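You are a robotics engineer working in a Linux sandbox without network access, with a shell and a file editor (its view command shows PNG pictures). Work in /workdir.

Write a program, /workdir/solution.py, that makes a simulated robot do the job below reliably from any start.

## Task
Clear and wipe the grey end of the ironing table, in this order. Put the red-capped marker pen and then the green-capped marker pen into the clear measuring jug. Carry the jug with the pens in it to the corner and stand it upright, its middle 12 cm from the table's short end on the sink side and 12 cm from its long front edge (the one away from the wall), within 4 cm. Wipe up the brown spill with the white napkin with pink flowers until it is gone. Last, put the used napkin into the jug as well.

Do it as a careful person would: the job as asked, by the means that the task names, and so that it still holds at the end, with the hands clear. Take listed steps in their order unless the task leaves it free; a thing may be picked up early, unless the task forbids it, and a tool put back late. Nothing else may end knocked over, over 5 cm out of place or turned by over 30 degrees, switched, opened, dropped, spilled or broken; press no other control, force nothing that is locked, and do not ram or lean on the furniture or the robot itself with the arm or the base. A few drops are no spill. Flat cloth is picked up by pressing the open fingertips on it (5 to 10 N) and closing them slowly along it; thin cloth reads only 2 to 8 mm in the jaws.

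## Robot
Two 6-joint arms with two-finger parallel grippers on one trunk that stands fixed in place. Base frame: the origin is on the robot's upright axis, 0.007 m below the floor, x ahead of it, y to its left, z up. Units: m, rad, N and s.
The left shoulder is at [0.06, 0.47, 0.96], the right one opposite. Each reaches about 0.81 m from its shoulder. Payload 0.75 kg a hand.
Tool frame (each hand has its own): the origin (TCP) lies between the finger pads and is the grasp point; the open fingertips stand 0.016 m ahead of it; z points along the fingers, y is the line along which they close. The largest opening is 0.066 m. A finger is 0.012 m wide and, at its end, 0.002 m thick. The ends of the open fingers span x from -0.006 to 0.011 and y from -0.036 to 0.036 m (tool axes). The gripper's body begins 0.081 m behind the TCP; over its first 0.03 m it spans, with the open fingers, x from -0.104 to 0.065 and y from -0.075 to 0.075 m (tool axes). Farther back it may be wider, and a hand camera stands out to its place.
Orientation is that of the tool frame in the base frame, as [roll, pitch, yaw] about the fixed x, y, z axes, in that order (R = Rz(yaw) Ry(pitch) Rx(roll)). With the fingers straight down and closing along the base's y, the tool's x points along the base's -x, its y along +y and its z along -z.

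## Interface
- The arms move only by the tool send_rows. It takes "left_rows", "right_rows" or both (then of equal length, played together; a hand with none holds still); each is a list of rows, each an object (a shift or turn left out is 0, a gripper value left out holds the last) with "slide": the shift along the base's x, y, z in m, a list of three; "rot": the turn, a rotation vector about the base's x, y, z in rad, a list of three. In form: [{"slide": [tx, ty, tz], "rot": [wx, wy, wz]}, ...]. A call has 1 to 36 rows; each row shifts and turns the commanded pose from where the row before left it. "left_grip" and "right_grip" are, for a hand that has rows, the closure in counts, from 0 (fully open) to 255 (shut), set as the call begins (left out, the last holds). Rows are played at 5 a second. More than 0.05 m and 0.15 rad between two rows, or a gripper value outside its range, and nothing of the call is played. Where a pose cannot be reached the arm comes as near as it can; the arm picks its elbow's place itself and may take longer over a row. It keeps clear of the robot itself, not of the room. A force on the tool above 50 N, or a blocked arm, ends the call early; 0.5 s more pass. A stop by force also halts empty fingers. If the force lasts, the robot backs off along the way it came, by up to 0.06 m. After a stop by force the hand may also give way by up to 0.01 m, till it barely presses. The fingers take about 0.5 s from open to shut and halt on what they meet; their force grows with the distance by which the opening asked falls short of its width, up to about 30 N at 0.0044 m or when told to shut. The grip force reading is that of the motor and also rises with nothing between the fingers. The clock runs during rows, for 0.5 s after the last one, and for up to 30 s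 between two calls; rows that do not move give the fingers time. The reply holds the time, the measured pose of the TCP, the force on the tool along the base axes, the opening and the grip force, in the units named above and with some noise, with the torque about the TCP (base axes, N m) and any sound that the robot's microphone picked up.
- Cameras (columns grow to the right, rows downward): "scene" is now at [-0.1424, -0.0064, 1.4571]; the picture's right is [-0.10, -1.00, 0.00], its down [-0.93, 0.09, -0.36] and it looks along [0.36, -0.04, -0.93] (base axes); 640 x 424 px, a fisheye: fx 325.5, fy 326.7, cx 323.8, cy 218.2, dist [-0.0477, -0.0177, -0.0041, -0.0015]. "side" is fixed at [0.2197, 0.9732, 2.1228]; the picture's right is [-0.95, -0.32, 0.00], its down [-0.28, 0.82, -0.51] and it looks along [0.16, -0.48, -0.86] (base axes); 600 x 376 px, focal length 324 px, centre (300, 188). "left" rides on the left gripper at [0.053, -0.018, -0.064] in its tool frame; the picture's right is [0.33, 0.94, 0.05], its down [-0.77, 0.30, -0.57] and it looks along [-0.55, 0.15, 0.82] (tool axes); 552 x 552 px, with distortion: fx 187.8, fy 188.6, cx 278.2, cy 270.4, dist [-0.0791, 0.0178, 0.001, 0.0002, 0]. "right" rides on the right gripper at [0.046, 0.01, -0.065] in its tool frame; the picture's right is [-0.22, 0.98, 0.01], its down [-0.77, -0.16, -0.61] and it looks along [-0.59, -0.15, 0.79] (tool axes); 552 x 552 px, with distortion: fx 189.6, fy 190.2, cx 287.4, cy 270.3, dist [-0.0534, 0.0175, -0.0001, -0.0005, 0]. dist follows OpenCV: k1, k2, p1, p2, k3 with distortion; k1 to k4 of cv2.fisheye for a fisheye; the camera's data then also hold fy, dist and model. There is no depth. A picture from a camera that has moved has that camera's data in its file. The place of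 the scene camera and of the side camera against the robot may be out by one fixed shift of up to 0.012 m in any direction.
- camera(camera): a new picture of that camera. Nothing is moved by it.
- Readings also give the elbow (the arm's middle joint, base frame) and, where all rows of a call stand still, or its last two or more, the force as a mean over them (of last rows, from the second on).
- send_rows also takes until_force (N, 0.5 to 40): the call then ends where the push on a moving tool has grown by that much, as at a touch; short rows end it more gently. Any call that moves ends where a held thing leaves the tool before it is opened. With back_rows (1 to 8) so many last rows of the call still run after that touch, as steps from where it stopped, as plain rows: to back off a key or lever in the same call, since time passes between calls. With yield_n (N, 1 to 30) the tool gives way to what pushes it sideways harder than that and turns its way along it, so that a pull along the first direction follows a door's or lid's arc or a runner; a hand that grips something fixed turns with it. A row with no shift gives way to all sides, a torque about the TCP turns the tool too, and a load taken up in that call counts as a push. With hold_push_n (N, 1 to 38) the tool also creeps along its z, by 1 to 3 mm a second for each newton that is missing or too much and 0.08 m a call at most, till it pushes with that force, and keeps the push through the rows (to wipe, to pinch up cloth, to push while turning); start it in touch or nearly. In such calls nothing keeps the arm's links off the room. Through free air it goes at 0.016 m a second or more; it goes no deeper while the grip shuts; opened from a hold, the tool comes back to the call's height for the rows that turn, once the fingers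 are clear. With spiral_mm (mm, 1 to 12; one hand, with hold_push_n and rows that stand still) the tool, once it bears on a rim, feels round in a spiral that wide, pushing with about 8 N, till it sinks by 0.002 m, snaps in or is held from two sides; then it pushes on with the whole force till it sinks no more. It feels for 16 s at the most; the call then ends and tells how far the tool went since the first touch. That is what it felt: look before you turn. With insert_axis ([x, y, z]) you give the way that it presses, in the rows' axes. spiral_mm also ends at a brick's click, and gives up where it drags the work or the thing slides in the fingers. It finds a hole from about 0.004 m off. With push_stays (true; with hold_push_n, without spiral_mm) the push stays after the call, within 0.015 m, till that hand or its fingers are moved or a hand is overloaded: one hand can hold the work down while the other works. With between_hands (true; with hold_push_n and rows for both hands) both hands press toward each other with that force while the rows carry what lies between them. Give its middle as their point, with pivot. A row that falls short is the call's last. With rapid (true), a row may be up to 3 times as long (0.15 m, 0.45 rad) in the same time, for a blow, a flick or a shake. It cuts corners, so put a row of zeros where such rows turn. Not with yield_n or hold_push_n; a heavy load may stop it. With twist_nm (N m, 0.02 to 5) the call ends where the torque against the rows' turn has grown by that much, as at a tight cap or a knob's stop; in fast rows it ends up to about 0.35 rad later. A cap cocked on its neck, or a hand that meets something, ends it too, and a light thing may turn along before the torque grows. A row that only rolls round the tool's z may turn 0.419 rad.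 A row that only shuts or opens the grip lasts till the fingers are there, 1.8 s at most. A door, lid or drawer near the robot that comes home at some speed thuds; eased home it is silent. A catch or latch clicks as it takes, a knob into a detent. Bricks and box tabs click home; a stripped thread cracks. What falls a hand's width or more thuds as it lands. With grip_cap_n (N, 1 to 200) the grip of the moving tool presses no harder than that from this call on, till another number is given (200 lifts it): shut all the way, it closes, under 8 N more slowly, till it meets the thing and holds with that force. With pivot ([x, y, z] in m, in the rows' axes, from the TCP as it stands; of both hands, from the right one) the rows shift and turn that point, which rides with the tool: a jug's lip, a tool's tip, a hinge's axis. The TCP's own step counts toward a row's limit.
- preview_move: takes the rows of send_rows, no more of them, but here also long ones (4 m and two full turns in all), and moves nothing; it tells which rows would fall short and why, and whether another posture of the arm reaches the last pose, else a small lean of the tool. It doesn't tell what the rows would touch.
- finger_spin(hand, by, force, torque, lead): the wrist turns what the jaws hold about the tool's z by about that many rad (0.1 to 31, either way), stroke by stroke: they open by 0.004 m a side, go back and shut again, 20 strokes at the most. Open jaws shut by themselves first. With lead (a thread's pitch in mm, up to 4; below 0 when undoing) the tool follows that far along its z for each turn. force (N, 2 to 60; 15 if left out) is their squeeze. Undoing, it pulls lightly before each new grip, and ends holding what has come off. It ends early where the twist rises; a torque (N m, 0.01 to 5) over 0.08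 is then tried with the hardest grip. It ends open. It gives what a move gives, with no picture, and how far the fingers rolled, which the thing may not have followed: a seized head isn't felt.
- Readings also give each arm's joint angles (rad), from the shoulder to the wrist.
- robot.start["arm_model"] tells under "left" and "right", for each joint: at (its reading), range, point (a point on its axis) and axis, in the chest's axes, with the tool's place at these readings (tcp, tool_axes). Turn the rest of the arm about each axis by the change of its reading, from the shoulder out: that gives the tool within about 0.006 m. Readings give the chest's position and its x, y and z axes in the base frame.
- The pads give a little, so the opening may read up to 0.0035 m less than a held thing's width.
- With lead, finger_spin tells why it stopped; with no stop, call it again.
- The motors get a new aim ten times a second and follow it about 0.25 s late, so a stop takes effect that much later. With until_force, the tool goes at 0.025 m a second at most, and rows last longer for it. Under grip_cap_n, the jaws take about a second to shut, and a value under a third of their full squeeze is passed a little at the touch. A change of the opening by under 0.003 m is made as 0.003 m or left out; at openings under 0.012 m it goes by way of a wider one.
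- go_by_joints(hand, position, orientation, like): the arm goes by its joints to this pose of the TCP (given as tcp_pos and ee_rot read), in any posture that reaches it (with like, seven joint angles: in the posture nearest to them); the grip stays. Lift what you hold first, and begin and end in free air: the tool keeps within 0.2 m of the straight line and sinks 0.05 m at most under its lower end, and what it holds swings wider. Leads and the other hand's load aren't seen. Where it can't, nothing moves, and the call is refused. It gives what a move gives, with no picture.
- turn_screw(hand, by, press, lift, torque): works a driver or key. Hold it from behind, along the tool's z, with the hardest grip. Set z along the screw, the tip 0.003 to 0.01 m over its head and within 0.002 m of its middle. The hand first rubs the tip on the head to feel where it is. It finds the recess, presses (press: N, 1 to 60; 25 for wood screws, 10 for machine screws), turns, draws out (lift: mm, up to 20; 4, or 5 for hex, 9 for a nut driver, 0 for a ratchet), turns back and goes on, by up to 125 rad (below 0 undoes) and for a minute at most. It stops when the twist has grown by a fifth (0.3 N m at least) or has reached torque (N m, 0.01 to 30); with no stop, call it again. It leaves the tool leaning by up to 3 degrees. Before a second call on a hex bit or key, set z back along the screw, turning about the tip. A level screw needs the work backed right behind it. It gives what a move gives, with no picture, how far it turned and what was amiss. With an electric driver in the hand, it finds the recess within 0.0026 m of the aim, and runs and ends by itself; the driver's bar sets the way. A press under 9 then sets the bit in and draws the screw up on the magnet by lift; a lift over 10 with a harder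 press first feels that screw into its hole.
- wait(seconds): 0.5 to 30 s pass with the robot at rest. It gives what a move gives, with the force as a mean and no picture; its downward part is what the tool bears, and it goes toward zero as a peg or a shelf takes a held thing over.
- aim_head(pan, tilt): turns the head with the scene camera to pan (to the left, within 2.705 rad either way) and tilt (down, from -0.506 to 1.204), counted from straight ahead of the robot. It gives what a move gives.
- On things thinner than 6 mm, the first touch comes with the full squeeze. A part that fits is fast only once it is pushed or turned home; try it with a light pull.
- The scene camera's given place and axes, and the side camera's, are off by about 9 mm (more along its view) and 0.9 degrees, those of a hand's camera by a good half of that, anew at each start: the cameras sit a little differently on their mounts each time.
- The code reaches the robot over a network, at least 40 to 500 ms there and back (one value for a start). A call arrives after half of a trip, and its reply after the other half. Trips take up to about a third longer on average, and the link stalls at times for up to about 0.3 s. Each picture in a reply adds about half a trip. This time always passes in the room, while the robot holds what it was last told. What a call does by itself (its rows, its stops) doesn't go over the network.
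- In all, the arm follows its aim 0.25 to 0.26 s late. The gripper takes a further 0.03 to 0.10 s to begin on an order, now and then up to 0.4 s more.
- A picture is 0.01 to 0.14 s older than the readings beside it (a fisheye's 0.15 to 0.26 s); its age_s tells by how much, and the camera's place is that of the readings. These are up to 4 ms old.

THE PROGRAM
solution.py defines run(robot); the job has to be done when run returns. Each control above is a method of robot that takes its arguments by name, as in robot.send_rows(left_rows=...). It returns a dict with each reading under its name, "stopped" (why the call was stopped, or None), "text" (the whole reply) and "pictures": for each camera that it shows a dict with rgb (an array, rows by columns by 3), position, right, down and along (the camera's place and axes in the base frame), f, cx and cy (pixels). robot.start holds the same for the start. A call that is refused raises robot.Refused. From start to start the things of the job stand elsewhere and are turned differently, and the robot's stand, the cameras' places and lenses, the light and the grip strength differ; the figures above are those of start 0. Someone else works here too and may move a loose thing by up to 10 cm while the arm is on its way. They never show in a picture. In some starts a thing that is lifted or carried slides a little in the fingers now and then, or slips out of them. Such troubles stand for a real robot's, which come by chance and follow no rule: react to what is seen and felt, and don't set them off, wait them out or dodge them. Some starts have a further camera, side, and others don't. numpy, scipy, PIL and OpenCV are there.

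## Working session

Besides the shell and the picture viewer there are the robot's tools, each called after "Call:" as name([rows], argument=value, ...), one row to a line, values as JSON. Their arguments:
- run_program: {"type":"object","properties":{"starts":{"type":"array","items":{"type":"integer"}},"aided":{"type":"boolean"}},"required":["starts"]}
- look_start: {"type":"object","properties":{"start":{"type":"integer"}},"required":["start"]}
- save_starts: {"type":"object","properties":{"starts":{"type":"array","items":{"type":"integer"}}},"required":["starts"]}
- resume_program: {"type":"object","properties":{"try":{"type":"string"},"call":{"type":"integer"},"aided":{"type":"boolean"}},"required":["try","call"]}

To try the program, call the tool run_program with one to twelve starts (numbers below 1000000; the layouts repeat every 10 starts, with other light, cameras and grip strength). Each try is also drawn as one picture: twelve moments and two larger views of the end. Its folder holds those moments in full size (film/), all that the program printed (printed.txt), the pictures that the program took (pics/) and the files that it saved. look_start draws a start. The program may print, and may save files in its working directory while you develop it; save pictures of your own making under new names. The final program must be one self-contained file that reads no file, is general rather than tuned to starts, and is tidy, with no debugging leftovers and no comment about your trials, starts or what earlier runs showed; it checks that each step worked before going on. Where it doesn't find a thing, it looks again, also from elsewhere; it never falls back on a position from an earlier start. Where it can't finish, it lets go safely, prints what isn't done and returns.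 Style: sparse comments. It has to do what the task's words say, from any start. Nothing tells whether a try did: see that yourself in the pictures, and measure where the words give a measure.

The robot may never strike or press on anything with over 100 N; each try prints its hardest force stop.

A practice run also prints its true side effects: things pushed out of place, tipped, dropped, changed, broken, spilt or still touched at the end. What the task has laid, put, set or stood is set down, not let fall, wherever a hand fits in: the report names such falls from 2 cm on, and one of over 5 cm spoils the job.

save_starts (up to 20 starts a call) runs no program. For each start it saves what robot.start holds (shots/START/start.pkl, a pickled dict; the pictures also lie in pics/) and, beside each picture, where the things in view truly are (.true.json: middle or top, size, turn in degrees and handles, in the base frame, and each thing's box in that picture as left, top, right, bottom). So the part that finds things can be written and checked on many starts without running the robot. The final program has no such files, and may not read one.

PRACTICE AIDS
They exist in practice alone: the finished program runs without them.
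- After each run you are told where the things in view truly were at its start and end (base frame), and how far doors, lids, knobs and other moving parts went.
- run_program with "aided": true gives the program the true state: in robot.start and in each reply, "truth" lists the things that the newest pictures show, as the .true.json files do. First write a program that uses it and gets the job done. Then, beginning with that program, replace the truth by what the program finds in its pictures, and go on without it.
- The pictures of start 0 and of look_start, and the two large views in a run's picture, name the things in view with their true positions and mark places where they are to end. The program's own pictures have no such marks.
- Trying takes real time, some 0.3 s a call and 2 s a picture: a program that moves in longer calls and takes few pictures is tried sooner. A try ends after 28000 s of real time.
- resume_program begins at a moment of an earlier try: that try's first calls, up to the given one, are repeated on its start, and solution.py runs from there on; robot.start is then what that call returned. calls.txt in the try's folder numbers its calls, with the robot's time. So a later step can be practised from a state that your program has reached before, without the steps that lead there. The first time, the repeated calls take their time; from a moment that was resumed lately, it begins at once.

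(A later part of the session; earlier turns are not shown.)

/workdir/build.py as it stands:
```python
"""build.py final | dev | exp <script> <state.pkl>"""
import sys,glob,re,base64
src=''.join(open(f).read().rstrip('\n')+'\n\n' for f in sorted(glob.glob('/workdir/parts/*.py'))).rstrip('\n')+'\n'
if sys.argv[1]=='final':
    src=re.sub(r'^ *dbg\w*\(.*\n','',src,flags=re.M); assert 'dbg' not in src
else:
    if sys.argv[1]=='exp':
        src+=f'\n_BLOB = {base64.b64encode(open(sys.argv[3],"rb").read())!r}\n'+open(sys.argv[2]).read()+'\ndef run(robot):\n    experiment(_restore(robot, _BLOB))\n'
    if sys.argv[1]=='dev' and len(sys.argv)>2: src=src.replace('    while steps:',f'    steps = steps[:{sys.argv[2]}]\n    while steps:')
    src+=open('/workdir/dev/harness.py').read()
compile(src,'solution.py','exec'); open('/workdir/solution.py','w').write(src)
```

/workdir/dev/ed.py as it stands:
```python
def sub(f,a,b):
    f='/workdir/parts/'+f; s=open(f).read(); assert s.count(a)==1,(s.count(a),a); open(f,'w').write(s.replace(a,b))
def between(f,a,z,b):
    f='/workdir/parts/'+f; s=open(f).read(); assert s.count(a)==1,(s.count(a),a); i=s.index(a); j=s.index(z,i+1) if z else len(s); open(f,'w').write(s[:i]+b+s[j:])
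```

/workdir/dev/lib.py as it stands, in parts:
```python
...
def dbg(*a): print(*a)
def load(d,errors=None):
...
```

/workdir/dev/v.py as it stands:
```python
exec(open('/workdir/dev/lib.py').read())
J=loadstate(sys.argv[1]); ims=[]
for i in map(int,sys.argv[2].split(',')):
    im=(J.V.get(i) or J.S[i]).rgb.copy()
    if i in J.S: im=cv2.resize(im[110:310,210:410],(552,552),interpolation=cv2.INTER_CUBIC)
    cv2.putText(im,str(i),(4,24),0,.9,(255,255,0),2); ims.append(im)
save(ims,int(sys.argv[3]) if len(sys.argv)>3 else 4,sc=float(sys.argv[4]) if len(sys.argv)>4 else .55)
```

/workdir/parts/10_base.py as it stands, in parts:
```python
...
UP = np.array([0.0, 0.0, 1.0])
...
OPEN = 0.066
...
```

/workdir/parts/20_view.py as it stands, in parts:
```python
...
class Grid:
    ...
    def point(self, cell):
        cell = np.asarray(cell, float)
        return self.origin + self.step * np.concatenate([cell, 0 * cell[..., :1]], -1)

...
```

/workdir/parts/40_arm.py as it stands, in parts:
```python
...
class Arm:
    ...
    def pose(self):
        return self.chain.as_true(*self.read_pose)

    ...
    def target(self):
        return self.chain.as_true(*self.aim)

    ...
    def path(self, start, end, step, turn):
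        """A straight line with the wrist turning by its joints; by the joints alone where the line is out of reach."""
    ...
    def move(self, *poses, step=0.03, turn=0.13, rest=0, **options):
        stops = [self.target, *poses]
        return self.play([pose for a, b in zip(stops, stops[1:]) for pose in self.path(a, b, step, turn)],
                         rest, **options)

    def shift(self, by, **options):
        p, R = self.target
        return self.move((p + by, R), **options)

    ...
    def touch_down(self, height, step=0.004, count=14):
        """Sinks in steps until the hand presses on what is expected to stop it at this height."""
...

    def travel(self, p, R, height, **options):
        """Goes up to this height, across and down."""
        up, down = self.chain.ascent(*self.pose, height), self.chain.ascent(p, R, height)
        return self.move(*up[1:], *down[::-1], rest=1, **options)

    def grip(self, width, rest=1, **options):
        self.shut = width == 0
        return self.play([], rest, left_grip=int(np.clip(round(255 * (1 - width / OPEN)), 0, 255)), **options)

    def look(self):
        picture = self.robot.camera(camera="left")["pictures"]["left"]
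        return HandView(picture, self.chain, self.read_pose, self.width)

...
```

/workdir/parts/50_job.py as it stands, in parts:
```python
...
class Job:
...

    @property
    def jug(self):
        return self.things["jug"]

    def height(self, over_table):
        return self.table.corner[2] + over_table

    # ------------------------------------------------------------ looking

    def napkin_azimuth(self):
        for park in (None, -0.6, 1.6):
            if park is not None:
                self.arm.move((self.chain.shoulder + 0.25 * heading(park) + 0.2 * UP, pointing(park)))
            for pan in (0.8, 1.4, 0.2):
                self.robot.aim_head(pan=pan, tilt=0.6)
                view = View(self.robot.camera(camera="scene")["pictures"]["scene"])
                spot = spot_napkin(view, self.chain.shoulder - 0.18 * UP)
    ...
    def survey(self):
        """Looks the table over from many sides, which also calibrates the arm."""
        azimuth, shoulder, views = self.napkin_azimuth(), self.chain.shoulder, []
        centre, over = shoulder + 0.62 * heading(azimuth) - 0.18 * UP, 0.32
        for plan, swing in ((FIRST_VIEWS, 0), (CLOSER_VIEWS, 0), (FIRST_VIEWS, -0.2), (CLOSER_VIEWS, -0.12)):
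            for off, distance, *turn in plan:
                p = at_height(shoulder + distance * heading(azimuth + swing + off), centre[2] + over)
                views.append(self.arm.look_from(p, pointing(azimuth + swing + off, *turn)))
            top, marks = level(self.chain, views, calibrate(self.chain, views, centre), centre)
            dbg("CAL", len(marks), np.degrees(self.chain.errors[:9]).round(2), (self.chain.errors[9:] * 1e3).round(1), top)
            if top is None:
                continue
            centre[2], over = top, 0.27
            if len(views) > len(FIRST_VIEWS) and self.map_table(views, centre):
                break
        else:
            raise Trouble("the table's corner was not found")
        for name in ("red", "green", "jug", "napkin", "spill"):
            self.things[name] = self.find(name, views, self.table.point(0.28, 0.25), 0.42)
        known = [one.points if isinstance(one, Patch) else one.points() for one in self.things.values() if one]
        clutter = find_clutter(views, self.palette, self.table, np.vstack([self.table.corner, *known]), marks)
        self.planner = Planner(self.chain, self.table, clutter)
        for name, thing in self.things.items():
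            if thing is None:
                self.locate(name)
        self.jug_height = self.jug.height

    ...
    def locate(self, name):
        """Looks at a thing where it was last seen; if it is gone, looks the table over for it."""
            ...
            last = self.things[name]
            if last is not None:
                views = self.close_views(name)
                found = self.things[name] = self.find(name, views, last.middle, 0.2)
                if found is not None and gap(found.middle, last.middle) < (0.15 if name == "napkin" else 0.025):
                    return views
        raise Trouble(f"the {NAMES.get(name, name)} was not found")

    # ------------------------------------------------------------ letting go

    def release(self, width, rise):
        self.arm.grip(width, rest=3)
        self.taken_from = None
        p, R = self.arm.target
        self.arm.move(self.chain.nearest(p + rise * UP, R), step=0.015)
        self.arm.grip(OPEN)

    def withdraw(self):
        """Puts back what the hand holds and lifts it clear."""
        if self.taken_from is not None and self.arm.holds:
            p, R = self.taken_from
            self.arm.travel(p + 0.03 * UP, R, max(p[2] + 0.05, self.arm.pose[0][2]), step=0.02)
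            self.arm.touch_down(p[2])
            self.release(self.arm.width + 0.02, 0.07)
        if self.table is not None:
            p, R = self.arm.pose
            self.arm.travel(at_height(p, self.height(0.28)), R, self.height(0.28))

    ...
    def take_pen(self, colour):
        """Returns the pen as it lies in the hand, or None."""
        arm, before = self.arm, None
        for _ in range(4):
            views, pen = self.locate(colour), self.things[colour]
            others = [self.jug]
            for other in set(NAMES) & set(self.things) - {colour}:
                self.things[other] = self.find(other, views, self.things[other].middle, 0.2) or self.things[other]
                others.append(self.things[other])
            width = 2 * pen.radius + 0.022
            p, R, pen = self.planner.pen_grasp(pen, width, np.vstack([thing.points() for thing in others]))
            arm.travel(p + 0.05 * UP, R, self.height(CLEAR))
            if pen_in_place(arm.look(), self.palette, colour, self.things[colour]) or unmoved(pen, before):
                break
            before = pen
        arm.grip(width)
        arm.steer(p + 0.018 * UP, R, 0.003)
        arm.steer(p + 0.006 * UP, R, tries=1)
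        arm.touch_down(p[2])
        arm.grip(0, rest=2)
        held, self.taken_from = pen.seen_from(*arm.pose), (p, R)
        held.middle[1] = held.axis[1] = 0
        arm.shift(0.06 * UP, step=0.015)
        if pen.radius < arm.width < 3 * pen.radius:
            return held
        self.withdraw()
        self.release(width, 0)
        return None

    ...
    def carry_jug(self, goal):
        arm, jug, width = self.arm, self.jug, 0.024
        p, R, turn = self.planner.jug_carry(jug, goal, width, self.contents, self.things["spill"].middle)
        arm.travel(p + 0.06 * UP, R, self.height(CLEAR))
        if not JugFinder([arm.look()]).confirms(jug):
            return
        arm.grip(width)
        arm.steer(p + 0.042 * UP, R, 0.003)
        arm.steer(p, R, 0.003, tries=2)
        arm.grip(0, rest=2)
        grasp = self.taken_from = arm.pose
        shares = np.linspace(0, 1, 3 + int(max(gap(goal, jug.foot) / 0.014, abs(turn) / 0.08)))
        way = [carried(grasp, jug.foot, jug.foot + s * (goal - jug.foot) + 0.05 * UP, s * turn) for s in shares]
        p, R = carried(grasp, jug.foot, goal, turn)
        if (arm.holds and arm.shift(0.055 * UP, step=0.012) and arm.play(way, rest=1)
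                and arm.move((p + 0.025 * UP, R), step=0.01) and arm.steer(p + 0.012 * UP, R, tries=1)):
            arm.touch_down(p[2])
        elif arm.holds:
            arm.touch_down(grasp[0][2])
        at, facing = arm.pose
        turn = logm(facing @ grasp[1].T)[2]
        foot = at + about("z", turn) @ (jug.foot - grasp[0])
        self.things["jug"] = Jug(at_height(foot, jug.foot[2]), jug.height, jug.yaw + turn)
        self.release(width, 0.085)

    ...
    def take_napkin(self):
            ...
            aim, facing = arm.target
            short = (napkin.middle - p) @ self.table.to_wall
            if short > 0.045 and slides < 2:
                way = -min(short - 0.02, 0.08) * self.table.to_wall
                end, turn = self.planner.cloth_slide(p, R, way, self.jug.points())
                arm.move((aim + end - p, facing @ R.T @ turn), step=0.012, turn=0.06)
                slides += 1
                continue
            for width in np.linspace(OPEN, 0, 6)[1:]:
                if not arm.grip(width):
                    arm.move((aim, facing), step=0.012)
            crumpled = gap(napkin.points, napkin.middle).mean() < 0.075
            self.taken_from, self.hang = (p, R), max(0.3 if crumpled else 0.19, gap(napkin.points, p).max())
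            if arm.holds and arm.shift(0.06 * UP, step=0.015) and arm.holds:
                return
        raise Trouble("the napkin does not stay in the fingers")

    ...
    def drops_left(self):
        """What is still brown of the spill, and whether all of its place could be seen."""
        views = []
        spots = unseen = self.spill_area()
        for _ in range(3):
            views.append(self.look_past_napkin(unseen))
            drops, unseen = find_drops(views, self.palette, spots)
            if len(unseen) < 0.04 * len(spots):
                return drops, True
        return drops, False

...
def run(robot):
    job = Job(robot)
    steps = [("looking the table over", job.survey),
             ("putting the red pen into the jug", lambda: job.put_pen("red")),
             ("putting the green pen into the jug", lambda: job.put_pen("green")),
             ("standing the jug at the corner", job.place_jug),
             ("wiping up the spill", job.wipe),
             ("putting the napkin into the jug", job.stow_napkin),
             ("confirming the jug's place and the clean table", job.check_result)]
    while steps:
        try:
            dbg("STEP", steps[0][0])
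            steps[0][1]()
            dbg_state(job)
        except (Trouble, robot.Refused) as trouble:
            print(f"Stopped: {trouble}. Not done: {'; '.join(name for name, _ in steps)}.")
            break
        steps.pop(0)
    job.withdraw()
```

View /workdir/dev/m.png

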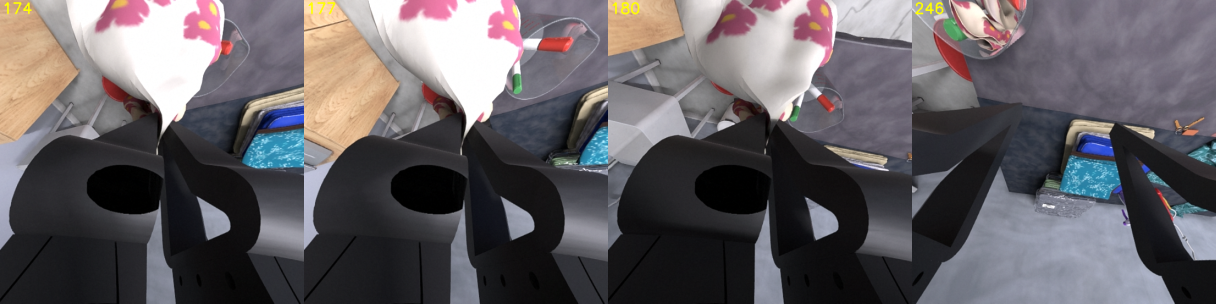

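```bash
cd /workdir && python - <<'E'
import sys; sys.path.insert(0,'dev')
from ed import *
sub('40_arm.py','''    def travel(self, p, R''','''    def ease(self):
        """Takes back the push of a hand that has touched down; friction keeps it where it is."""
        return self.shift((max(self.pose[0][2] - self.target[0][2], -0.004) + 0.004) * UP)

    def travel(self, p, R''')
sub('40_arm.py','''    def look(self):
''','''    def close(self):
        """Shuts the fingers, anew if a stop has halted them."""
        return any(self.grip(0, rest=2) for _ in range(3))

    def look(self):
''')
sub('50_job.py','''        arm.touch_down(p[2])
        arm.grip(0, rest=2)
''','''        arm.touch_down(p[2])
        arm.ease()
        arm.grip(width - 0.012)
        arm.close()
''')
sub('50_job.py','''        arm.grip(0, rest=2)
        grasp =''','''        arm.close()
        grasp =''')
sub('50_job.py','''            for width in np.linspace(OPEN, 0, 6)[1:]:
                if not arm.grip(width):
                    arm.move((aim, facing), step=0.012)
''','''            for width in np.linspace(OPEN, 0, 6)[1:-1]:
                if not arm.grip(width):
                    arm.move((aim, facing), step=0.012)
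            arm.close()
''')
sub('50_job.py','''+ 0.05 * UP, s * turn) for s in shares]''','''+ 0.042 * UP, s * turn) for s in shares]''')
sub('50_job.py','''arm.shift(0.055 * UP, step=0.012)''','''arm.shift(0.05 * UP, step=0.012)''')
sub('50_job.py','''            if len(unseen) < 0.04 * len(spots):''','''            if len(unseen) < 0.03 * len(views) * len(spots):''')
sub('50_job.py','''        for name, thing in self.things.items():
            if thing is None:
                self.locate(name)
        self.jug_height''','''        self.locate_missing()
        self.jug_height''')
sub('50_job.py','''    # ------------------------------------------------------------ letting go
''','''    def locate_missing(self):
        for name, thing in self.things.items():
            if thing is None:
                self.locate(name)

    # ------------------------------------------------------------ letting go
''')
sub('50_job.py','''    # ------------------------------------------------------------ looking
''','''    def carry_out(self, step):
        """Does a step, with one fresh attempt from empty hands if it fails."""
        try:
            step()
        except (Trouble, self.robot.Refused):
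            dbg("RETRY", _tb.format_exc()[-600:])
            self.withdraw()
            self.locate_missing()
            step()

    # ------------------------------------------------------------ looking
''')
sub('50_job.py','''            steps[0][1]()
''','''            job.carry_out(steps[0][1])
''')
E
cat > dev/t17.py <<'E'
exec(open('/workdir/dev/lib.py').read())
# replays a survey on its logged pictures
log=pickle.load(open('runs/'+sys.argv[1]+'/log.pkl','rb'))
class R:
    start=log[0][-1]; i=0
    def __getattr__(s,n):
        def f(**k):
            s.i+=1; assert log[s.i][0]==n,(s.i,n); return log[s.i][-1]
        return f
j=Job(R()); j.survey(); print(j.table,j.table.point(.12,.12))
E
OMP_NUM_THREADS=1 python dev/t17.py 016_start28
```

```text
napkin spot 0.17070647 0.0108050555
CAL 268 [ 0.    0.2  -0.16 -3.6  -1.18 -2.47  0.29 -0.3  -0.  ] [2.2 5.3 1.1] 0.7376200385768237
CAL 1225 [ 0.    0.4  -0.41 -3.46 -0.96 -2.69  0.11 -0.47 -0.04] [-0.1  4.6  4.1] 0.7333638311801643
table score 0.41735828
table score 0.41860676
pen red 0.9079530239105225 [0.488 0.61  5.281 0.139] [0.275 0.201 0.908]
pen green 0.9327751994132996 [0.533 0.683 5.924 0.136] [0.933]
jug [0.874 0.221 0.207] Jug(foot=array([0.282, 0.883, 0.729]), height=np.float64(0.13822488874912225), yaw=np.float64(4.889997144933478)) 0.8651686277744665 0.8904077511022587 0.8680783735739218
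napkin 0.18873199258894666 0.7679426832087827 0.063333
spill [np.int64(1819)]
clutter 15617 752 0.12180154516468207
clutter 380 2 0.13
Table(corner=array([0.409, 0.447, 0.729]), to_sink=array([ 0.68 , -0.733,  0.   ]), to_wall=array([0.733, 0.68 , 0.   ])) [0.416 0.617 0.729]
```

```bash
cd /workdir && python build.py dev
```

```text
(no output)
```

Call:
run_program(starts=[26,28,30,31,32,33,34,35,36,37,38,39])

```text
start 26: the program ran to its end; ended at 533 s after 347 calls; force stops 0; side effects: none; picture: runs/017_start26/film.png
truly, at the start (base frame, m): marker pen middle [0.558, 0.724, 0.746], turned -15.0 degrees; measuring jug middle [0.319, 0.93, 0.804], turned -142.0 degrees; marker pen middle [0.579, 0.787, 0.746], turned -39.0 degrees; grey table corner top [0.419, 0.783, 0.738], turned -39.0 degrees; flowered napkin middle [0.676, 0.964, 0.738], its own corners [[0.485, 0.933, 0.738], [0.69, 0.783, 0.739], [0.849, 0.988, 0.738], [0.645, 1.137, 0.738]], 100% lying open; small brass cash box key middle [0.7, -0.681, 0.845], turned -39.0 degrees
truly, at the end (base frame, m): marker pen middle [0.473, 0.703, 0.798], turned -38.0 degrees; measuring jug middle [0.48, 0.693, 0.804], turned -137.0 degrees; marker pen middle [0.494, 0.709, 0.791], turned -59.0 degrees; grey table corner top [0.419, 0.783, 0.738], turned -39.0 degrees; flowered napkin middle [0.492, 0.705, 0.821], its own corners [[0.514, 0.719, 0.805], [0.513, 0.674, 0.776], [0.539, 0.75, 0.828], [0.5, 0.73, 0.747]], 18% lying open; right brass key middle [0.211, 1.049, 0.739], turned to -60.0 degrees (shut -60.0, open 60.0); left brass key middle [0.183, 1.06, 0.739], turned to -60.0 degrees (shut -60.0, open 60.0); small brass cash box key middle [0.7, -0.681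, 0.845], turned -39.0 degrees; bunch of keys middle [0.189, 1.083, 0.741], turned -89.0 degrees
truly, parts that move: right brass key turns from -60 (shut) to 60 (open) degrees: -60 at the start, -60 to -60 on the way, -60 at the end; left brass key turns from -60 (shut) to 60 (open) degrees: -60 at the start, -60 to -60 on the way, -60 at the end
Stopped: the jug was not found. Not done: confirming the jug's place and the clean table.

start 28: the program ran to its end; ended at 330 s after 182 calls; force stops 0; side effects: none; picture: runs/017_start28/film.png
truly, at the start (base frame, m): marker pen middle [0.485, 0.602, 0.743], turned -58.0 degrees; measuring jug middle [0.288, 0.862, 0.803], turned -81.0 degrees; marker pen middle [0.531, 0.671, 0.743], turned -22.0 degrees; grey table corner top [0.353, 0.699, 0.734], turned -49.0 degrees; flowered napkin middle [0.641, 0.836, 0.735], its own corners [[0.445, 0.838, 0.735], [0.624, 0.653, 0.735], [0.818, 0.83, 0.735], [0.639, 1.014, 0.735]], 100% lying open; lint roller middle [0.567, -0.503, 0.834], turned -29.0 degrees; grimy old sponge middle [0.598, -0.653, 0.826]; small brass cash box key middle [0.382, -0.81, 0.843], turned -49.0 degrees; cash box lock middle [0.399, -0.825, 0.842], turned to -0.0 degrees (shut 0.0, open 90.0); sponge middle [0.689, -0.699, 0.826]; cash box lid middle [0.447, -0.884, 0.886], turned to -0.0 degrees (shut 0.0, open 105.0)
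truly, at the end (base frame, m): marker pen middle [0.424, 0.627, 0.789], turned 115.0 degrees; measuring jug middle [0.422, 0.605, 0.803], turned -74.0 degrees; marker pen middle [0.424, 0.607, 0.792], turned -164.0 degrees; grey table corner top [0.353, 0.699, 0.734], turned -49.0 degrees; flowered napkin middle [0.42, 0.613, 0.81], its own corners [[0.464, 0.616, 0.76], [0.416, 0.572, 0.763], [0.462, 0.594, 0.819], [0.464, 0.634, 0.8]], 14% lying open; lint roller middle [0.567, -0.503, 0.834], turned -29.0 degrees; grimy old sponge middle [0.598, -0.653, 0.826]; folded teal batik headscarf middle [0.5, 1.062, 0.844], its own corners [[0.348, 1.061, 0.845], [0.353, 1.058, 0.846], [0.356, 1.06, 0.848], [0.358, 1.066, 0.849]], 27% lying open; small brass cash box key middle [0.382, -0.81, 0.843], turned -49.0 degrees; folded brown cloth middle [0.492, 1.067, 0.838], its own corners [[0.328, 1.063, 0.838], [0.334, 1.06, 0.84], [0.336, 1.062, 0.842], [0.339, 1.069, 0.843]], 27% lying open; folded blue jersey middle [0.46, 1.073, 0.816]; cash box lock middle [0.399, -0.825, 0.842], turned to -0.0 degrees (shut 0.0, open 90.0); folded white shirt middle [0.462, 1.081, 0.778]; sponge middle [0.689, -0.699, 0.826]; folded beige trousers middle [0.466, 1.068, 0.748]; left brass key middle [0.226, 1.046, 0.736], turned to -60.0 degrees (shut -60.0, open 60.0)
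truly, parts that move: cash box lock turns from 0 (shut) to 90 (open) degrees: -0 at the start, -0 to -0 on the way, -0 at the end; cash box lid turns from 0 (shut) to 105 (open) degrees: -0 at the start, -0 to -0 on the way, -0 at the end; left brass key turns from -60 (shut) to 60 (open) degrees: -60 at the start, -60 to -60 on the way, -60 at the end; right brass key turns from -60 (shut) to 60 (open) degrees: -60 at the start, -60 to -60 on the way, -60 at the end

start 30: the program ran to its end; ended at 474 s after 278 calls; force stops 0; side effects: none; picture: runs/017_start30/film.png
truly, at the start (base frame, m): marker pen middle [0.552, 0.609, 0.763], turned 153.0 degrees; measuring jug middle [0.417, 0.865, 0.821], turned -51.0 degrees; marker pen middle [0.605, 0.69, 0.763], turned 152.0 degrees; grey table corner top [0.457, 0.706, 0.755], turned -51.0 degrees; flowered napkin middle [0.754, 0.829, 0.755], its own corners [[0.557, 0.841, 0.755], [0.727, 0.646, 0.756], [0.932, 0.814, 0.755], [0.762, 1.009, 0.755]], 100% lying open; lint roller middle [0.61, -0.519, 0.857], turned -31.0 degrees; grimy old sponge middle [0.634, -0.671, 0.847]; small brass cash box key middle [0.414, -0.825, 0.861], turned -51.0 degrees; cash box lock middle [0.43, -0.84, 0.86], turned to -0.0 degrees (shut 0.0, open 90.0)
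truly, at the end (base frame, m): marker pen middle [0.521, 0.641, 0.815], turned 62.0 degrees; measuring jug middle [0.526, 0.616, 0.821], turned -64.0 degrees; marker pen middle [0.544, 0.618, 0.819], turned -18.0 degrees; grey table corner top [0.457, 0.706, 0.755], turned -51.0 degrees; flowered napkin middle [0.513, 0.62, 0.823], its own corners [[0.519, 0.632, 0.776], [0.477, 0.621, 0.762], [0.532, 0.564, 0.895], [0.503, 0.689, 0.905]], 16% lying open; lint roller middle [0.61, -0.519, 0.857], turned -31.0 degrees; grimy old sponge middle [0.634, -0.671, 0.847]; folded teal batik headscarf middle [0.624, 1.065, 0.866], its own corners [[0.471, 1.072, 0.866], [0.475, 1.068, 0.868], [0.478, 1.07, 0.87], [0.481, 1.076, 0.87]], 27% lying open; folded brown cloth middle [0.617, 1.07, 0.859], its own corners [[0.45, 1.074, 0.86], [0.456, 1.071, 0.861], [0.459, 1.073, 0.863], [0.461, 1.08, 0.864]], 27% lying open; small brass cash box key middle [0.414, -0.825, 0.861], turned -51.0 degrees; folded blue jersey middle [0.584, 1.078, 0.837]; cash box lock middle [0.43, -0.84, 0.86], turned to -0.0 degrees (shut 0.0, open 90.0); folded white shirt middle [0.587, 1.085, 0.799]; folded beige trousers middle [0.59, 1.072, 0.768]
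truly, parts that move: cash box lock turns from 0 (shut) to 90 (open) degrees: -0 at the start, -0 to -0 on the way, -0 at the end; left brass key turns from -60 (shut) to 60 (open) degrees: -60 at the start, -60 to -60 on the way, -60 at the end; right brass key turns from -60 (shut) to 60 (open) degrees: -60 at the start, -60 to -60 on the way, -60 at the end

start 31: the program ran to its end; ended at 474 s after 257 calls; force stops 0; side effects: none; picture: runs/017_start31/film.png
truly, at the start (base frame, m): marker pen middle [0.442, 0.667, 0.755], turned 142.0 degrees; measuring jug middle [0.235, 0.878, 0.818], turned -52.0 degrees; marker pen middle [0.446, 0.752, 0.755], turned -11.0 degrees; grey table corner top [0.291, 0.736, 0.746], turned -40.0 degrees; flowered napkin middle [0.557, 0.918, 0.747], its own corners [[0.36, 0.889, 0.747], [0.568, 0.732, 0.747], [0.735, 0.94, 0.747], [0.527, 1.096, 0.747]], 100% lying open; lint roller middle [0.694, -0.434, 0.848], turned -20.0 degrees; grimy old sponge middle [0.749, -0.579, 0.838]
truly, at the end (base frame, m): marker pen middle [0.37, 0.663, 0.805], turned 5.0 degrees; measuring jug middle [0.376, 0.641, 0.818], turned -52.0 degrees; marker pen middle [0.377, 0.64, 0.811], turned -14.0 degrees; grey table corner top [0.291, 0.736, 0.746], turned -40.0 degrees; flowered napkin middle [0.356, 0.663, 0.815], its own corners [[0.347, 0.611, 0.751], [0.324, 0.656, 0.766], [0.387, 0.677, 0.892], [0.391, 0.696, 0.791]], 12% lying open; lint roller middle [0.694, -0.434, 0.848], turned -20.0 degrees; folded teal batik headscarf middle [0.38, 1.122, 0.857], its own corners [[0.228, 1.097, 0.858], [0.233, 1.095, 0.86], [0.236, 1.097, 0.861], [0.237, 1.104, 0.862]], 27% lying open; folded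 brown cloth middle [0.372, 1.126, 0.851], its own corners [[0.208, 1.096, 0.851], [0.214, 1.093, 0.853], [0.217, 1.096, 0.855], [0.218, 1.103, 0.856]], 27% lying open; folded blue jersey middle [0.338, 1.127, 0.828]; grimy old sponge middle [0.749, -0.579, 0.838]; folded white shirt middle [0.34, 1.135, 0.79]; folded beige trousers middle [0.345, 1.123, 0.759]
truly, parts that move: right brass key turns from -60 (shut) to 60 (open) degrees: -60 at the start, -60 to -60 on the way, -60 at the end; left brass key turns from -60 (shut) to 60 (open) degrees: -60 at the start, -60 to -60 on the way, -60 at the end

start 32: the program ran to its end; ended at 386 s after 195 calls; force stops 0; side effects: none; picture: runs/017_start32/film.png
truly, at the start (base frame, m): marker pen middle [0.509, 0.711, 0.825], turned 164.0 degrees; measuring jug middle [0.288, 1.013, 0.897], turned -152.0 degrees; marker pen middle [0.562, 0.805, 0.825], turned 146.0 degrees; grey table corner top [0.376, 0.834, 0.815], turned -49.0 degrees; flowered napkin middle [0.694, 0.985, 0.816], its own corners [[0.477, 0.987, 0.816], [0.675, 0.783, 0.816], [0.89, 0.978, 0.816], [0.693, 1.182, 0.816]], 100% lying open; lint roller middle [0.61, -0.497, 0.928], turned -29.0 degrees; small brass cash box key middle [0.404, -0.832, 0.937], turned -49.0 degrees
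truly, at the end (base frame, m): marker pen middle [0.431, 0.746, 0.894], turned 96.0 degrees; measuring jug middle [0.424, 0.708, 0.897], turned -146.0 degrees; marker pen middle [0.449, 0.715, 0.879], turned 45.0 degrees; grey table corner top [0.376, 0.834, 0.815], turned -49.0 degrees; flowered napkin middle [0.429, 0.709, 0.886], its own corners [[0.426, 0.715, 0.828], [0.392, 0.716, 0.82], [0.439, 0.675, 0.82], [0.439, 0.751, 0.876]], 12% lying open; lint roller middle [0.61, -0.497, 0.928], turned -29.0 degrees; folded teal batik headscarf middle [0.539, 1.235, 0.936], its own corners [[0.371, 1.234, 0.937], [0.376, 1.23, 0.939], [0.379, 1.233, 0.941], [0.382, 1.239, 0.942]], 27% lying open; folded brown cloth middle [0.531, 1.241, 0.929], its own corners [[0.348, 1.236, 0.93], [0.355, 1.232, 0.932], [0.358, 1.235, 0.934], [0.361, 1.242, 0.935]], 26% lying open; small brass cash box key middle [0.404, -0.832, 0.937], turned -49.0 degrees; folded blue jersey middle [0.494, 1.248, 0.905]
truly, parts that move: left brass key turns from -60 (shut) to 60 (open) degrees: -60 at the start, -60 to -60 on the way, -60 at the end; right brass key turns from -60 (shut) to 60 (open) degrees: -60 at the start, -60 to -60 on the way, -60 at the end

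start 33: the program ran to its end; ended at 305 s after 175 calls; force stops 0; side effects: none; picture: runs/017_start33/film.png
truly, at the start (base frame, m): marker pen middle [0.5, 0.582, 0.837], turned 99.0 degrees; measuring jug middle [0.274, 0.881, 0.908], turned -171.0 degrees; marker pen middle [0.525, 0.664, 0.837], turned -49.0 degrees; grey table corner top [0.347, 0.719, 0.827], turned -50.0 degrees; flowered napkin middle [0.672, 0.864, 0.828], its own corners [[0.453, 0.872, 0.828], [0.648, 0.661, 0.828], [0.869, 0.853, 0.828], [0.675, 1.064, 0.828]], 100% lying open; lint roller middle [0.554, -0.629, 0.941], turned -30.0 degrees
truly, at the end (base frame, m): marker pen middle [0.407, 0.597, 0.894], turned -16.0 degrees; measuring jug middle [0.396, 0.577, 0.908], turned -141.0 degrees; marker pen middle [0.427, 0.584, 0.893], turned -123.0 degrees; grey table corner top [0.347, 0.719, 0.827], turned -50.0 degrees; flowered napkin middle [0.407, 0.562, 0.915], its own corners [[0.367, 0.554, 0.837], [0.408, 0.545, 0.864], [0.401, 0.534, 0.853], [0.458, 0.624, 0.984]], 12% lying open; lint roller middle [0.554, -0.629, 0.941], turned -30.0 degrees; folded teal batik headscarf middle [0.52, 1.12, 0.949], its own corners [[0.351, 1.123, 0.95], [0.356, 1.119, 0.952], [0.36, 1.121, 0.954], [0.363, 1.128, 0.955]], 27% lying open; folded brown cloth middle [0.513, 1.126, 0.942], its own corners [[0.329, 1.125, 0.943], [0.335, 1.121, 0.945], [0.338, 1.124, 0.947], [0.341, 1.132, 0.948]], 26% lying open; folded blue jersey middle [0.476, 1.134, 0.917]
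truly, parts that move: left brass key turns from -60 (shut) to 60 (open) degrees: -60 at the start, -60 to -60 on the way, -60 at the end; right brass key turns from -60 (shut) to 60 (open) degrees: -60 at the start, -60 to -60 on the way, -60 at the end

start 34: the program ran to its end; ended at 351 s after 196 calls; force stops 0; side effects: none; picture: runs/017_start34/film.png
truly, at the start (base frame, m): marker pen middle [0.454, 0.637, 0.772], turned -37.0 degrees; measuring jug middle [0.259, 0.897, 0.834], turned -44.0 degrees; marker pen middle [0.516, 0.707, 0.772], turned 127.0 degrees; grey table corner top [0.321, 0.743, 0.764], turned -44.0 degrees; flowered napkin middle [0.603, 0.905, 0.764], its own corners [[0.403, 0.892, 0.764], [0.6, 0.718, 0.765], [0.785, 0.914, 0.764], [0.587, 1.088, 0.764]], 100% lying open
truly, at the end (base frame, m): marker pen middle [0.381, 0.671, 0.822], turned 49.0 degrees; measuring jug middle [0.395, 0.651, 0.834], turned -50.0 degrees; marker pen middle [0.376, 0.654, 0.823], turned 142.0 degrees; grey table corner top [0.321, 0.743, 0.764], turned -44.0 degrees; flowered napkin middle [0.39, 0.648, 0.84], its own corners [[0.336, 0.698, 0.911], [0.345, 0.685, 0.783], [0.396, 0.613, 0.859], [0.418, 0.692, 0.84]], 14% lying open; folded teal batik headscarf middle [0.441, 1.126, 0.876], its own corners [[0.286, 1.112, 0.877], [0.291, 1.109, 0.879], [0.294, 1.111, 0.88], [0.296, 1.118, 0.881]], 27% lying open; folded brown cloth middle [0.433, 1.13, 0.87], its own corners [[0.265, 1.112, 0.87], [0.271, 1.109, 0.872], [0.274, 1.112, 0.874], [0.276, 1.119, 0.875]], 27% lying open; folded blue jersey middle [0.399, 1.134, 0.847]; folded white shirt middle [0.401, 1.141, 0.809]; folded beige trousers middle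 [0.406, 1.129, 0.777]
truly, parts that move: left brass key turns from -60 (shut) to 60 (open) degrees: -60 at the start, -60 to -60 on the way, -60 at the end; right brass key turns from -60 (shut) to 60 (open) degrees: -60 at the start, -60 to -60 on the way, -60 at the end

start 35: the program ran to its end; ended at 331 s after 199 calls; force stops 0; side effects: none; picture: runs/017_start35/film.png
truly, at the start (base frame, m): marker pen middle [0.485, 0.73, 0.762], turned -42.0 degrees; measuring jug middle [0.308, 0.941, 0.825], turned -42.0 degrees; marker pen middle [0.53, 0.806, 0.762], turned -158.0 degrees; grey table corner top [0.373, 0.792, 0.753], turned -42.0 degrees; flowered napkin middle [0.646, 0.963, 0.754], its own corners [[0.449, 0.942, 0.754], [0.65, 0.777, 0.754], [0.825, 0.977, 0.754], [0.624, 1.142, 0.754]], 100% lying open
truly, at the end (base frame, m): marker pen middle [0.45, 0.725, 0.811], turned 157.0 degrees; measuring jug middle [0.46, 0.698, 0.825], turned -40.0 degrees; marker pen middle [0.456, 0.701, 0.812], turned 28.0 degrees; grey table corner top [0.373, 0.792, 0.753], turned -42.0 degrees; flowered napkin middle [0.433, 0.7, 0.816], its own corners [[0.411, 0.682, 0.758], [0.426, 0.665, 0.798], [0.426, 0.691, 0.797], [0.42, 0.694, 0.78]], 11% lying open; folded teal batik headscarf middle [0.478, 1.174, 0.865], its own corners [[0.326, 1.155, 0.865], [0.331, 1.152, 0.867], [0.334, 1.155, 0.869], [0.336, 1.161, 0.869]], 27% lying open; folded brown cloth middle [0.471, 1.178, 0.858], its own corners [[0.305, 1.155, 0.859], [0.312, 1.152, 0.86], [0.314, 1.155, 0.862], [0.316, 1.162, 0.863]], 27% lying open; folded blue jersey middle [0.437, 1.181, 0.836]; folded white shirt middle [0.439, 1.188, 0.798];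 folded beige trousers middle [0.444, 1.176, 0.767]
truly, parts that move: right brass key turns from -60 (shut) to 60 (open) degrees: -60 at the start, -60 to -60 on the way, -60 at the end; left brass key turns from -60 (shut) to 60 (open) degrees: -60 at the start, -60 to -60 on the way, -60 at the end

start 36: the program ran to its end; ended at 545 s after 294 calls; force stops 0; side effects: none; picture: runs/017_start36/film.png
truly, at the start (base frame, m): marker pen middle [0.558, 0.724, 0.746], turned -15.0 degrees; measuring jug middle [0.319, 0.93, 0.804], turned -142.0 degrees; marker pen middle [0.579, 0.787, 0.746], turned -39.0 degrees; grey table corner top [0.419, 0.783, 0.738], turned -39.0 degrees; flowered napkin middle [0.676, 0.964, 0.738], its own corners [[0.485, 0.933, 0.738], [0.69, 0.783, 0.739], [0.849, 0.988, 0.738], [0.645, 1.137, 0.738]], 100% lying open; small brass cash box key middle [0.7, -0.681, 0.845], turned -39.0 degrees; cash box lock middle [0.72, -0.692, 0.844], turned to -0.0 degrees (shut 0.0, open 90.0)
truly, at the end (base frame, m): marker pen middle [0.473, 0.714, 0.789], turned -136.0 degrees; measuring jug middle [0.467, 0.693, 0.804], turned -127.0 degrees; marker pen middle [0.465, 0.695, 0.793], turned -36.0 degrees; grey table corner top [0.419, 0.783, 0.738], turned -39.0 degrees; flowered napkin middle [0.476, 0.699, 0.825], its own corners [[0.451, 0.745, 0.814], [0.435, 0.683, 0.773], [0.509, 0.734, 0.793], [0.45, 0.763, 0.891]], 17% lying open; folded teal batik headscarf middle [0.501, 1.161, 0.846], its own corners [[0.354, 1.134, 0.847], [0.359, 1.132, 0.849], [0.361, 1.134, 0.85], [0.363, 1.14, 0.851]], 27% lying open; folded brown cloth middle [0.493, 1.164, 0.84], its own corners [[0.334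, 1.132, 0.841], [0.34, 1.13, 0.842], [0.342, 1.133, 0.844], [0.343, 1.14, 0.845]], 27% lying open; folded blue jersey middle [0.46, 1.165, 0.818]; folded white shirt middle [0.462, 1.172, 0.781]; right brass key middle [0.211, 1.049, 0.739], turned to -60.0 degrees (shut -60.0, open 60.0); small brass cash box key middle [0.7, -0.681, 0.845], turned -39.0 degrees; folded beige trousers middle [0.467, 1.16, 0.751]; left brass key middle [0.183, 1.06, 0.739], turned to -60.0 degrees (shut -60.0, open 60.0); cash box lock middle [0.72, -0.692, 0.844], turned to -0.0 degrees (shut 0.0, open 90.0); bunch of keys middle [0.189, 1.083, 0.741], turned -89.0 degrees
truly, parts that move: cash box lock turns from 0 (shut) to 90 (open) degrees: -0 at the start, -0 to -0 on the way, -0 at the end; right brass key turns from -60 (shut) to 60 (open) degrees: -60 at the start, -60 to -60 on the way, -60 at the end; left brass key turns from -60 (shut) to 60 (open) degrees: -60 at the start, -60 to -60 on the way, -60 at the end

start 37: the program ran to its end; ended at 325 s after 186 calls; force stops 0; side effects: none; picture: runs/017_start37/film.png
truly, at the start (base frame, m): marker pen middle [0.477, 0.626, 0.739], turned -45.0 degrees; measuring jug middle [0.258, 0.898, 0.804], turned 133.0 degrees; marker pen middle [0.5, 0.732, 0.739], turned 157.0 degrees; grey table corner top [0.352, 0.73, 0.73], turned -43.0 degrees; flowered napkin middle [0.623, 0.89, 0.731], its own corners [[0.43, 0.875, 0.731], [0.622, 0.709, 0.731], [0.798, 0.9, 0.731], [0.606, 1.066, 0.731]], 100% lying open; lint roller middle [0.668, -0.436, 0.831], turned -23.0 degrees; grimy old sponge middle [0.712, -0.581, 0.821]; cash box lid middle [0.584, -0.822, 0.881], turned to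 -0.0 degrees (shut 0.0, open 105.0)
truly, at the end (base frame, m): marker pen middle [0.431, 0.664, 0.79], turned 2.0 degrees; measuring jug middle [0.41, 0.642, 0.804], turned -159.0 degrees; marker pen middle [0.42, 0.649, 0.79], turned 98.0 degrees; grey table corner top [0.352, 0.73, 0.73], turned -43.0 degrees; flowered napkin middle [0.42, 0.634, 0.807], its own corners [[0.419, 0.6, 0.745], [0.426, 0.599, 0.747], [0.48, 0.644, 0.837], [0.419, 0.685, 0.795]], 14% lying open; lint roller middle [0.668, -0.436, 0.831], turned -23.0 degrees; folded teal batik headscarf middle [0.464, 1.101, 0.839], its own corners [[0.315, 1.087, 0.84], [0.32, 1.084, 0.841], [0.323, 1.086, 0.843], [0.324, 1.092, 0.844]], 27% lying open; folded brown cloth middle [0.457, 1.105, 0.833], its own corners [[0.295, 1.087, 0.833], [0.301, 1.084, 0.835], [0.304, 1.086, 0.837], [0.305, 1.093, 0.838]], 27% lying open; grimy old sponge middle [0.712, -0.581, 0.821]; folded blue jersey middle [0.424, 1.109, 0.811]; folded white shirt middle [0.426, 1.116, 0.774]; cash box lid middle [0.584, -0.822, 0.881], turned to -0.0 degrees (shut 0.0, open 105.0); folded beige trousers middle [0.431, 1.104, 0.743]; left brass key middle [0.182, 1.061, 0.732], turned to -60.0 degrees (shut -60.0, open 60.0); bunch of keys middle [0.157, 1.063, 0.734], turned 12.0 degrees
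truly, parts that move: cash box lid turns from 0 (shut) to 105 (open) degrees: -0 at the start, -0 to -0 on the way, -0 at the end; left brass key turns from -60 (shut) to 60 (open) degrees: -60 at the start, -60 to -60 on the way, -60 at the end; right brass key turns from -60 (shut) to 60 (open) degrees: -60 at the start, -60 to -60 on the way, -60 at the end

start 38: the program ran to its end; ended at 333 s after 184 calls; force stops 0; side effects: none; picture: runs/017_start38/film.png
truly, at the start (base frame, m): marker pen middle [0.485, 0.602, 0.743], turned -58.0 degrees; measuring jug middle [0.288, 0.862, 0.803], turned -81.0 degrees; marker pen middle [0.531, 0.671, 0.743], turned -22.0 degrees; grey table corner top [0.353, 0.699, 0.734], turned -49.0 degrees; flowered napkin middle [0.641, 0.836, 0.735], its own corners [[0.445, 0.838, 0.735], [0.624, 0.653, 0.735], [0.818, 0.83, 0.735], [0.639, 1.014, 0.735]], 100% lying open; lint roller middle [0.567, -0.503, 0.834], turned -29.0 degrees; grimy old sponge middle [0.598, -0.653, 0.826]; small brass cash box key middle [0.382, -0.81, 0.843], turned -49.0 degrees; cash box lock middle [0.399, -0.825, 0.842], turned to -0.0 degrees (shut 0.0, open 90.0); sponge middle [0.689, -0.699, 0.826]; cash box lid middle [0.447, -0.884, 0.886], turned to -0.0 degrees (shut 0.0, open 105.0)
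truly, at the end (base frame, m): marker pen middle [0.408, 0.614, 0.788], turned 89.0 degrees; measuring jug middle [0.416, 0.594, 0.803], turned -82.0 degrees; marker pen middle [0.426, 0.634, 0.801], turned -97.0 degrees; grey table corner top [0.353, 0.699, 0.734], turned -49.0 degrees; flowered napkin middle [0.414, 0.594, 0.787], its own corners [[0.403, 0.564, 0.75], [0.42, 0.564, 0.742], [0.457, 0.583, 0.845], [0.403, 0.569, 0.762]], 11% lying open; lint roller middle [0.567, -0.503, 0.834], turned -29.0 degrees; grimy old sponge middle [0.598, -0.653, 0.826]; folded teal batik headscarf middle [0.5, 1.062, 0.844], its own corners [[0.348, 1.061, 0.845], [0.353, 1.058, 0.846], [0.356, 1.06, 0.848], [0.358, 1.066, 0.849]], 27% lying open; folded brown cloth middle [0.492, 1.067, 0.838], its own corners [[0.328, 1.063, 0.838], [0.334, 1.06, 0.84], [0.336, 1.062, 0.842], [0.339, 1.069, 0.843]], 27% lying open; small brass cash box key middle [0.382, -0.81, 0.843], turned -49.0 degrees; folded blue jersey middle [0.46, 1.073, 0.816]; cash box lock middle [0.399, -0.825, 0.842], turned to -0.0 degrees (shut 0.0, open 90.0); folded white shirt middle [0.462, 1.081, 0.778]; sponge middle [0.689, -0.699, 0.826]; folded beige trousers middle [0.466, 1.068, 0.748]; left brass key middle [0.226, 1.046, 0.736], turned to -60.0 degrees (shut -60.0, open 60.0)
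truly, parts that move: cash box lock turns from 0 (shut) to 90 (open) degrees: -0 at the start, -0 to -0 on the way, -0 at the end; cash box lid turns from 0 (shut) to 105 (open) degrees: -0 at the start, -0 to -0 on the way, -0 at the end; left brass key turns from -60 (shut) to 60 (open) degrees: -60 at the start, -60 to -60 on the way, -60 at the end; right brass key turns from -60 (shut) to 60 (open) degrees: -60 at the start, -60 to -60 on the way, -60 at the end

start 39: the program ran to its end; ended at 342 s after 178 calls; force stops 0; side effects: none; picture: runs/017_start39/film.png
truly, at the start (base frame, m): marker pen middle [0.394, 0.719, 0.837], turned 164.0 degrees; measuring jug middle [0.205, 0.953, 0.907], turned -44.0 degrees; marker pen middle [0.466, 0.788, 0.837], turned -61.0 degrees; grey table corner top [0.274, 0.785, 0.828], turned -44.0 degrees; flowered napkin middle [0.582, 0.966, 0.828], its own corners [[0.362, 0.95, 0.828], [0.581, 0.76, 0.829], [0.781, 0.977, 0.828], [0.563, 1.166, 0.828]], 100% lying open; lint roller middle [0.631, -0.541, 0.939], turned -24.0 degrees
truly, at the end (base frame, m): marker pen middle [0.328, 0.683, 0.901], turned 127.0 degrees; measuring jug middle [0.362, 0.656, 0.907], turned -43.0 degrees; marker pen middle [0.38, 0.68, 0.905], turned 20.0 degrees; grey table corner top [0.274, 0.785, 0.828], turned -44.0 degrees; flowered napkin middle [0.334, 0.667, 0.898], its own corners [[0.317, 0.659, 0.842], [0.299, 0.654, 0.869], [0.327, 0.675, 0.833], [0.36, 0.655, 0.835]], 10% lying open; folded teal batik headscarf middle [0.403, 1.206, 0.95], its own corners [[0.233, 1.19, 0.951], [0.238, 1.187, 0.953], [0.242, 1.189, 0.955], [0.244, 1.196, 0.956]], 27% lying open; folded brown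 cloth middle [0.394, 1.211, 0.943], its own corners [[0.21, 1.19, 0.944], [0.217, 1.187, 0.946], [0.22, 1.189, 0.948], [0.222, 1.197, 0.949]], 26% lying open; lint roller middle [0.631, -0.541, 0.939], turned -24.0 degrees; folded blue jersey middle [0.357, 1.215, 0.918]
truly, parts that move: right brass key turns from -60 (shut) to 60 (open) degrees: -60 at the start, -60 to -60 on the way, -60 at the end; left brass key turns from -60 (shut) to 60 (open) degrees: -60 at the start, -60 to -60 on the way, -60 at the end
```

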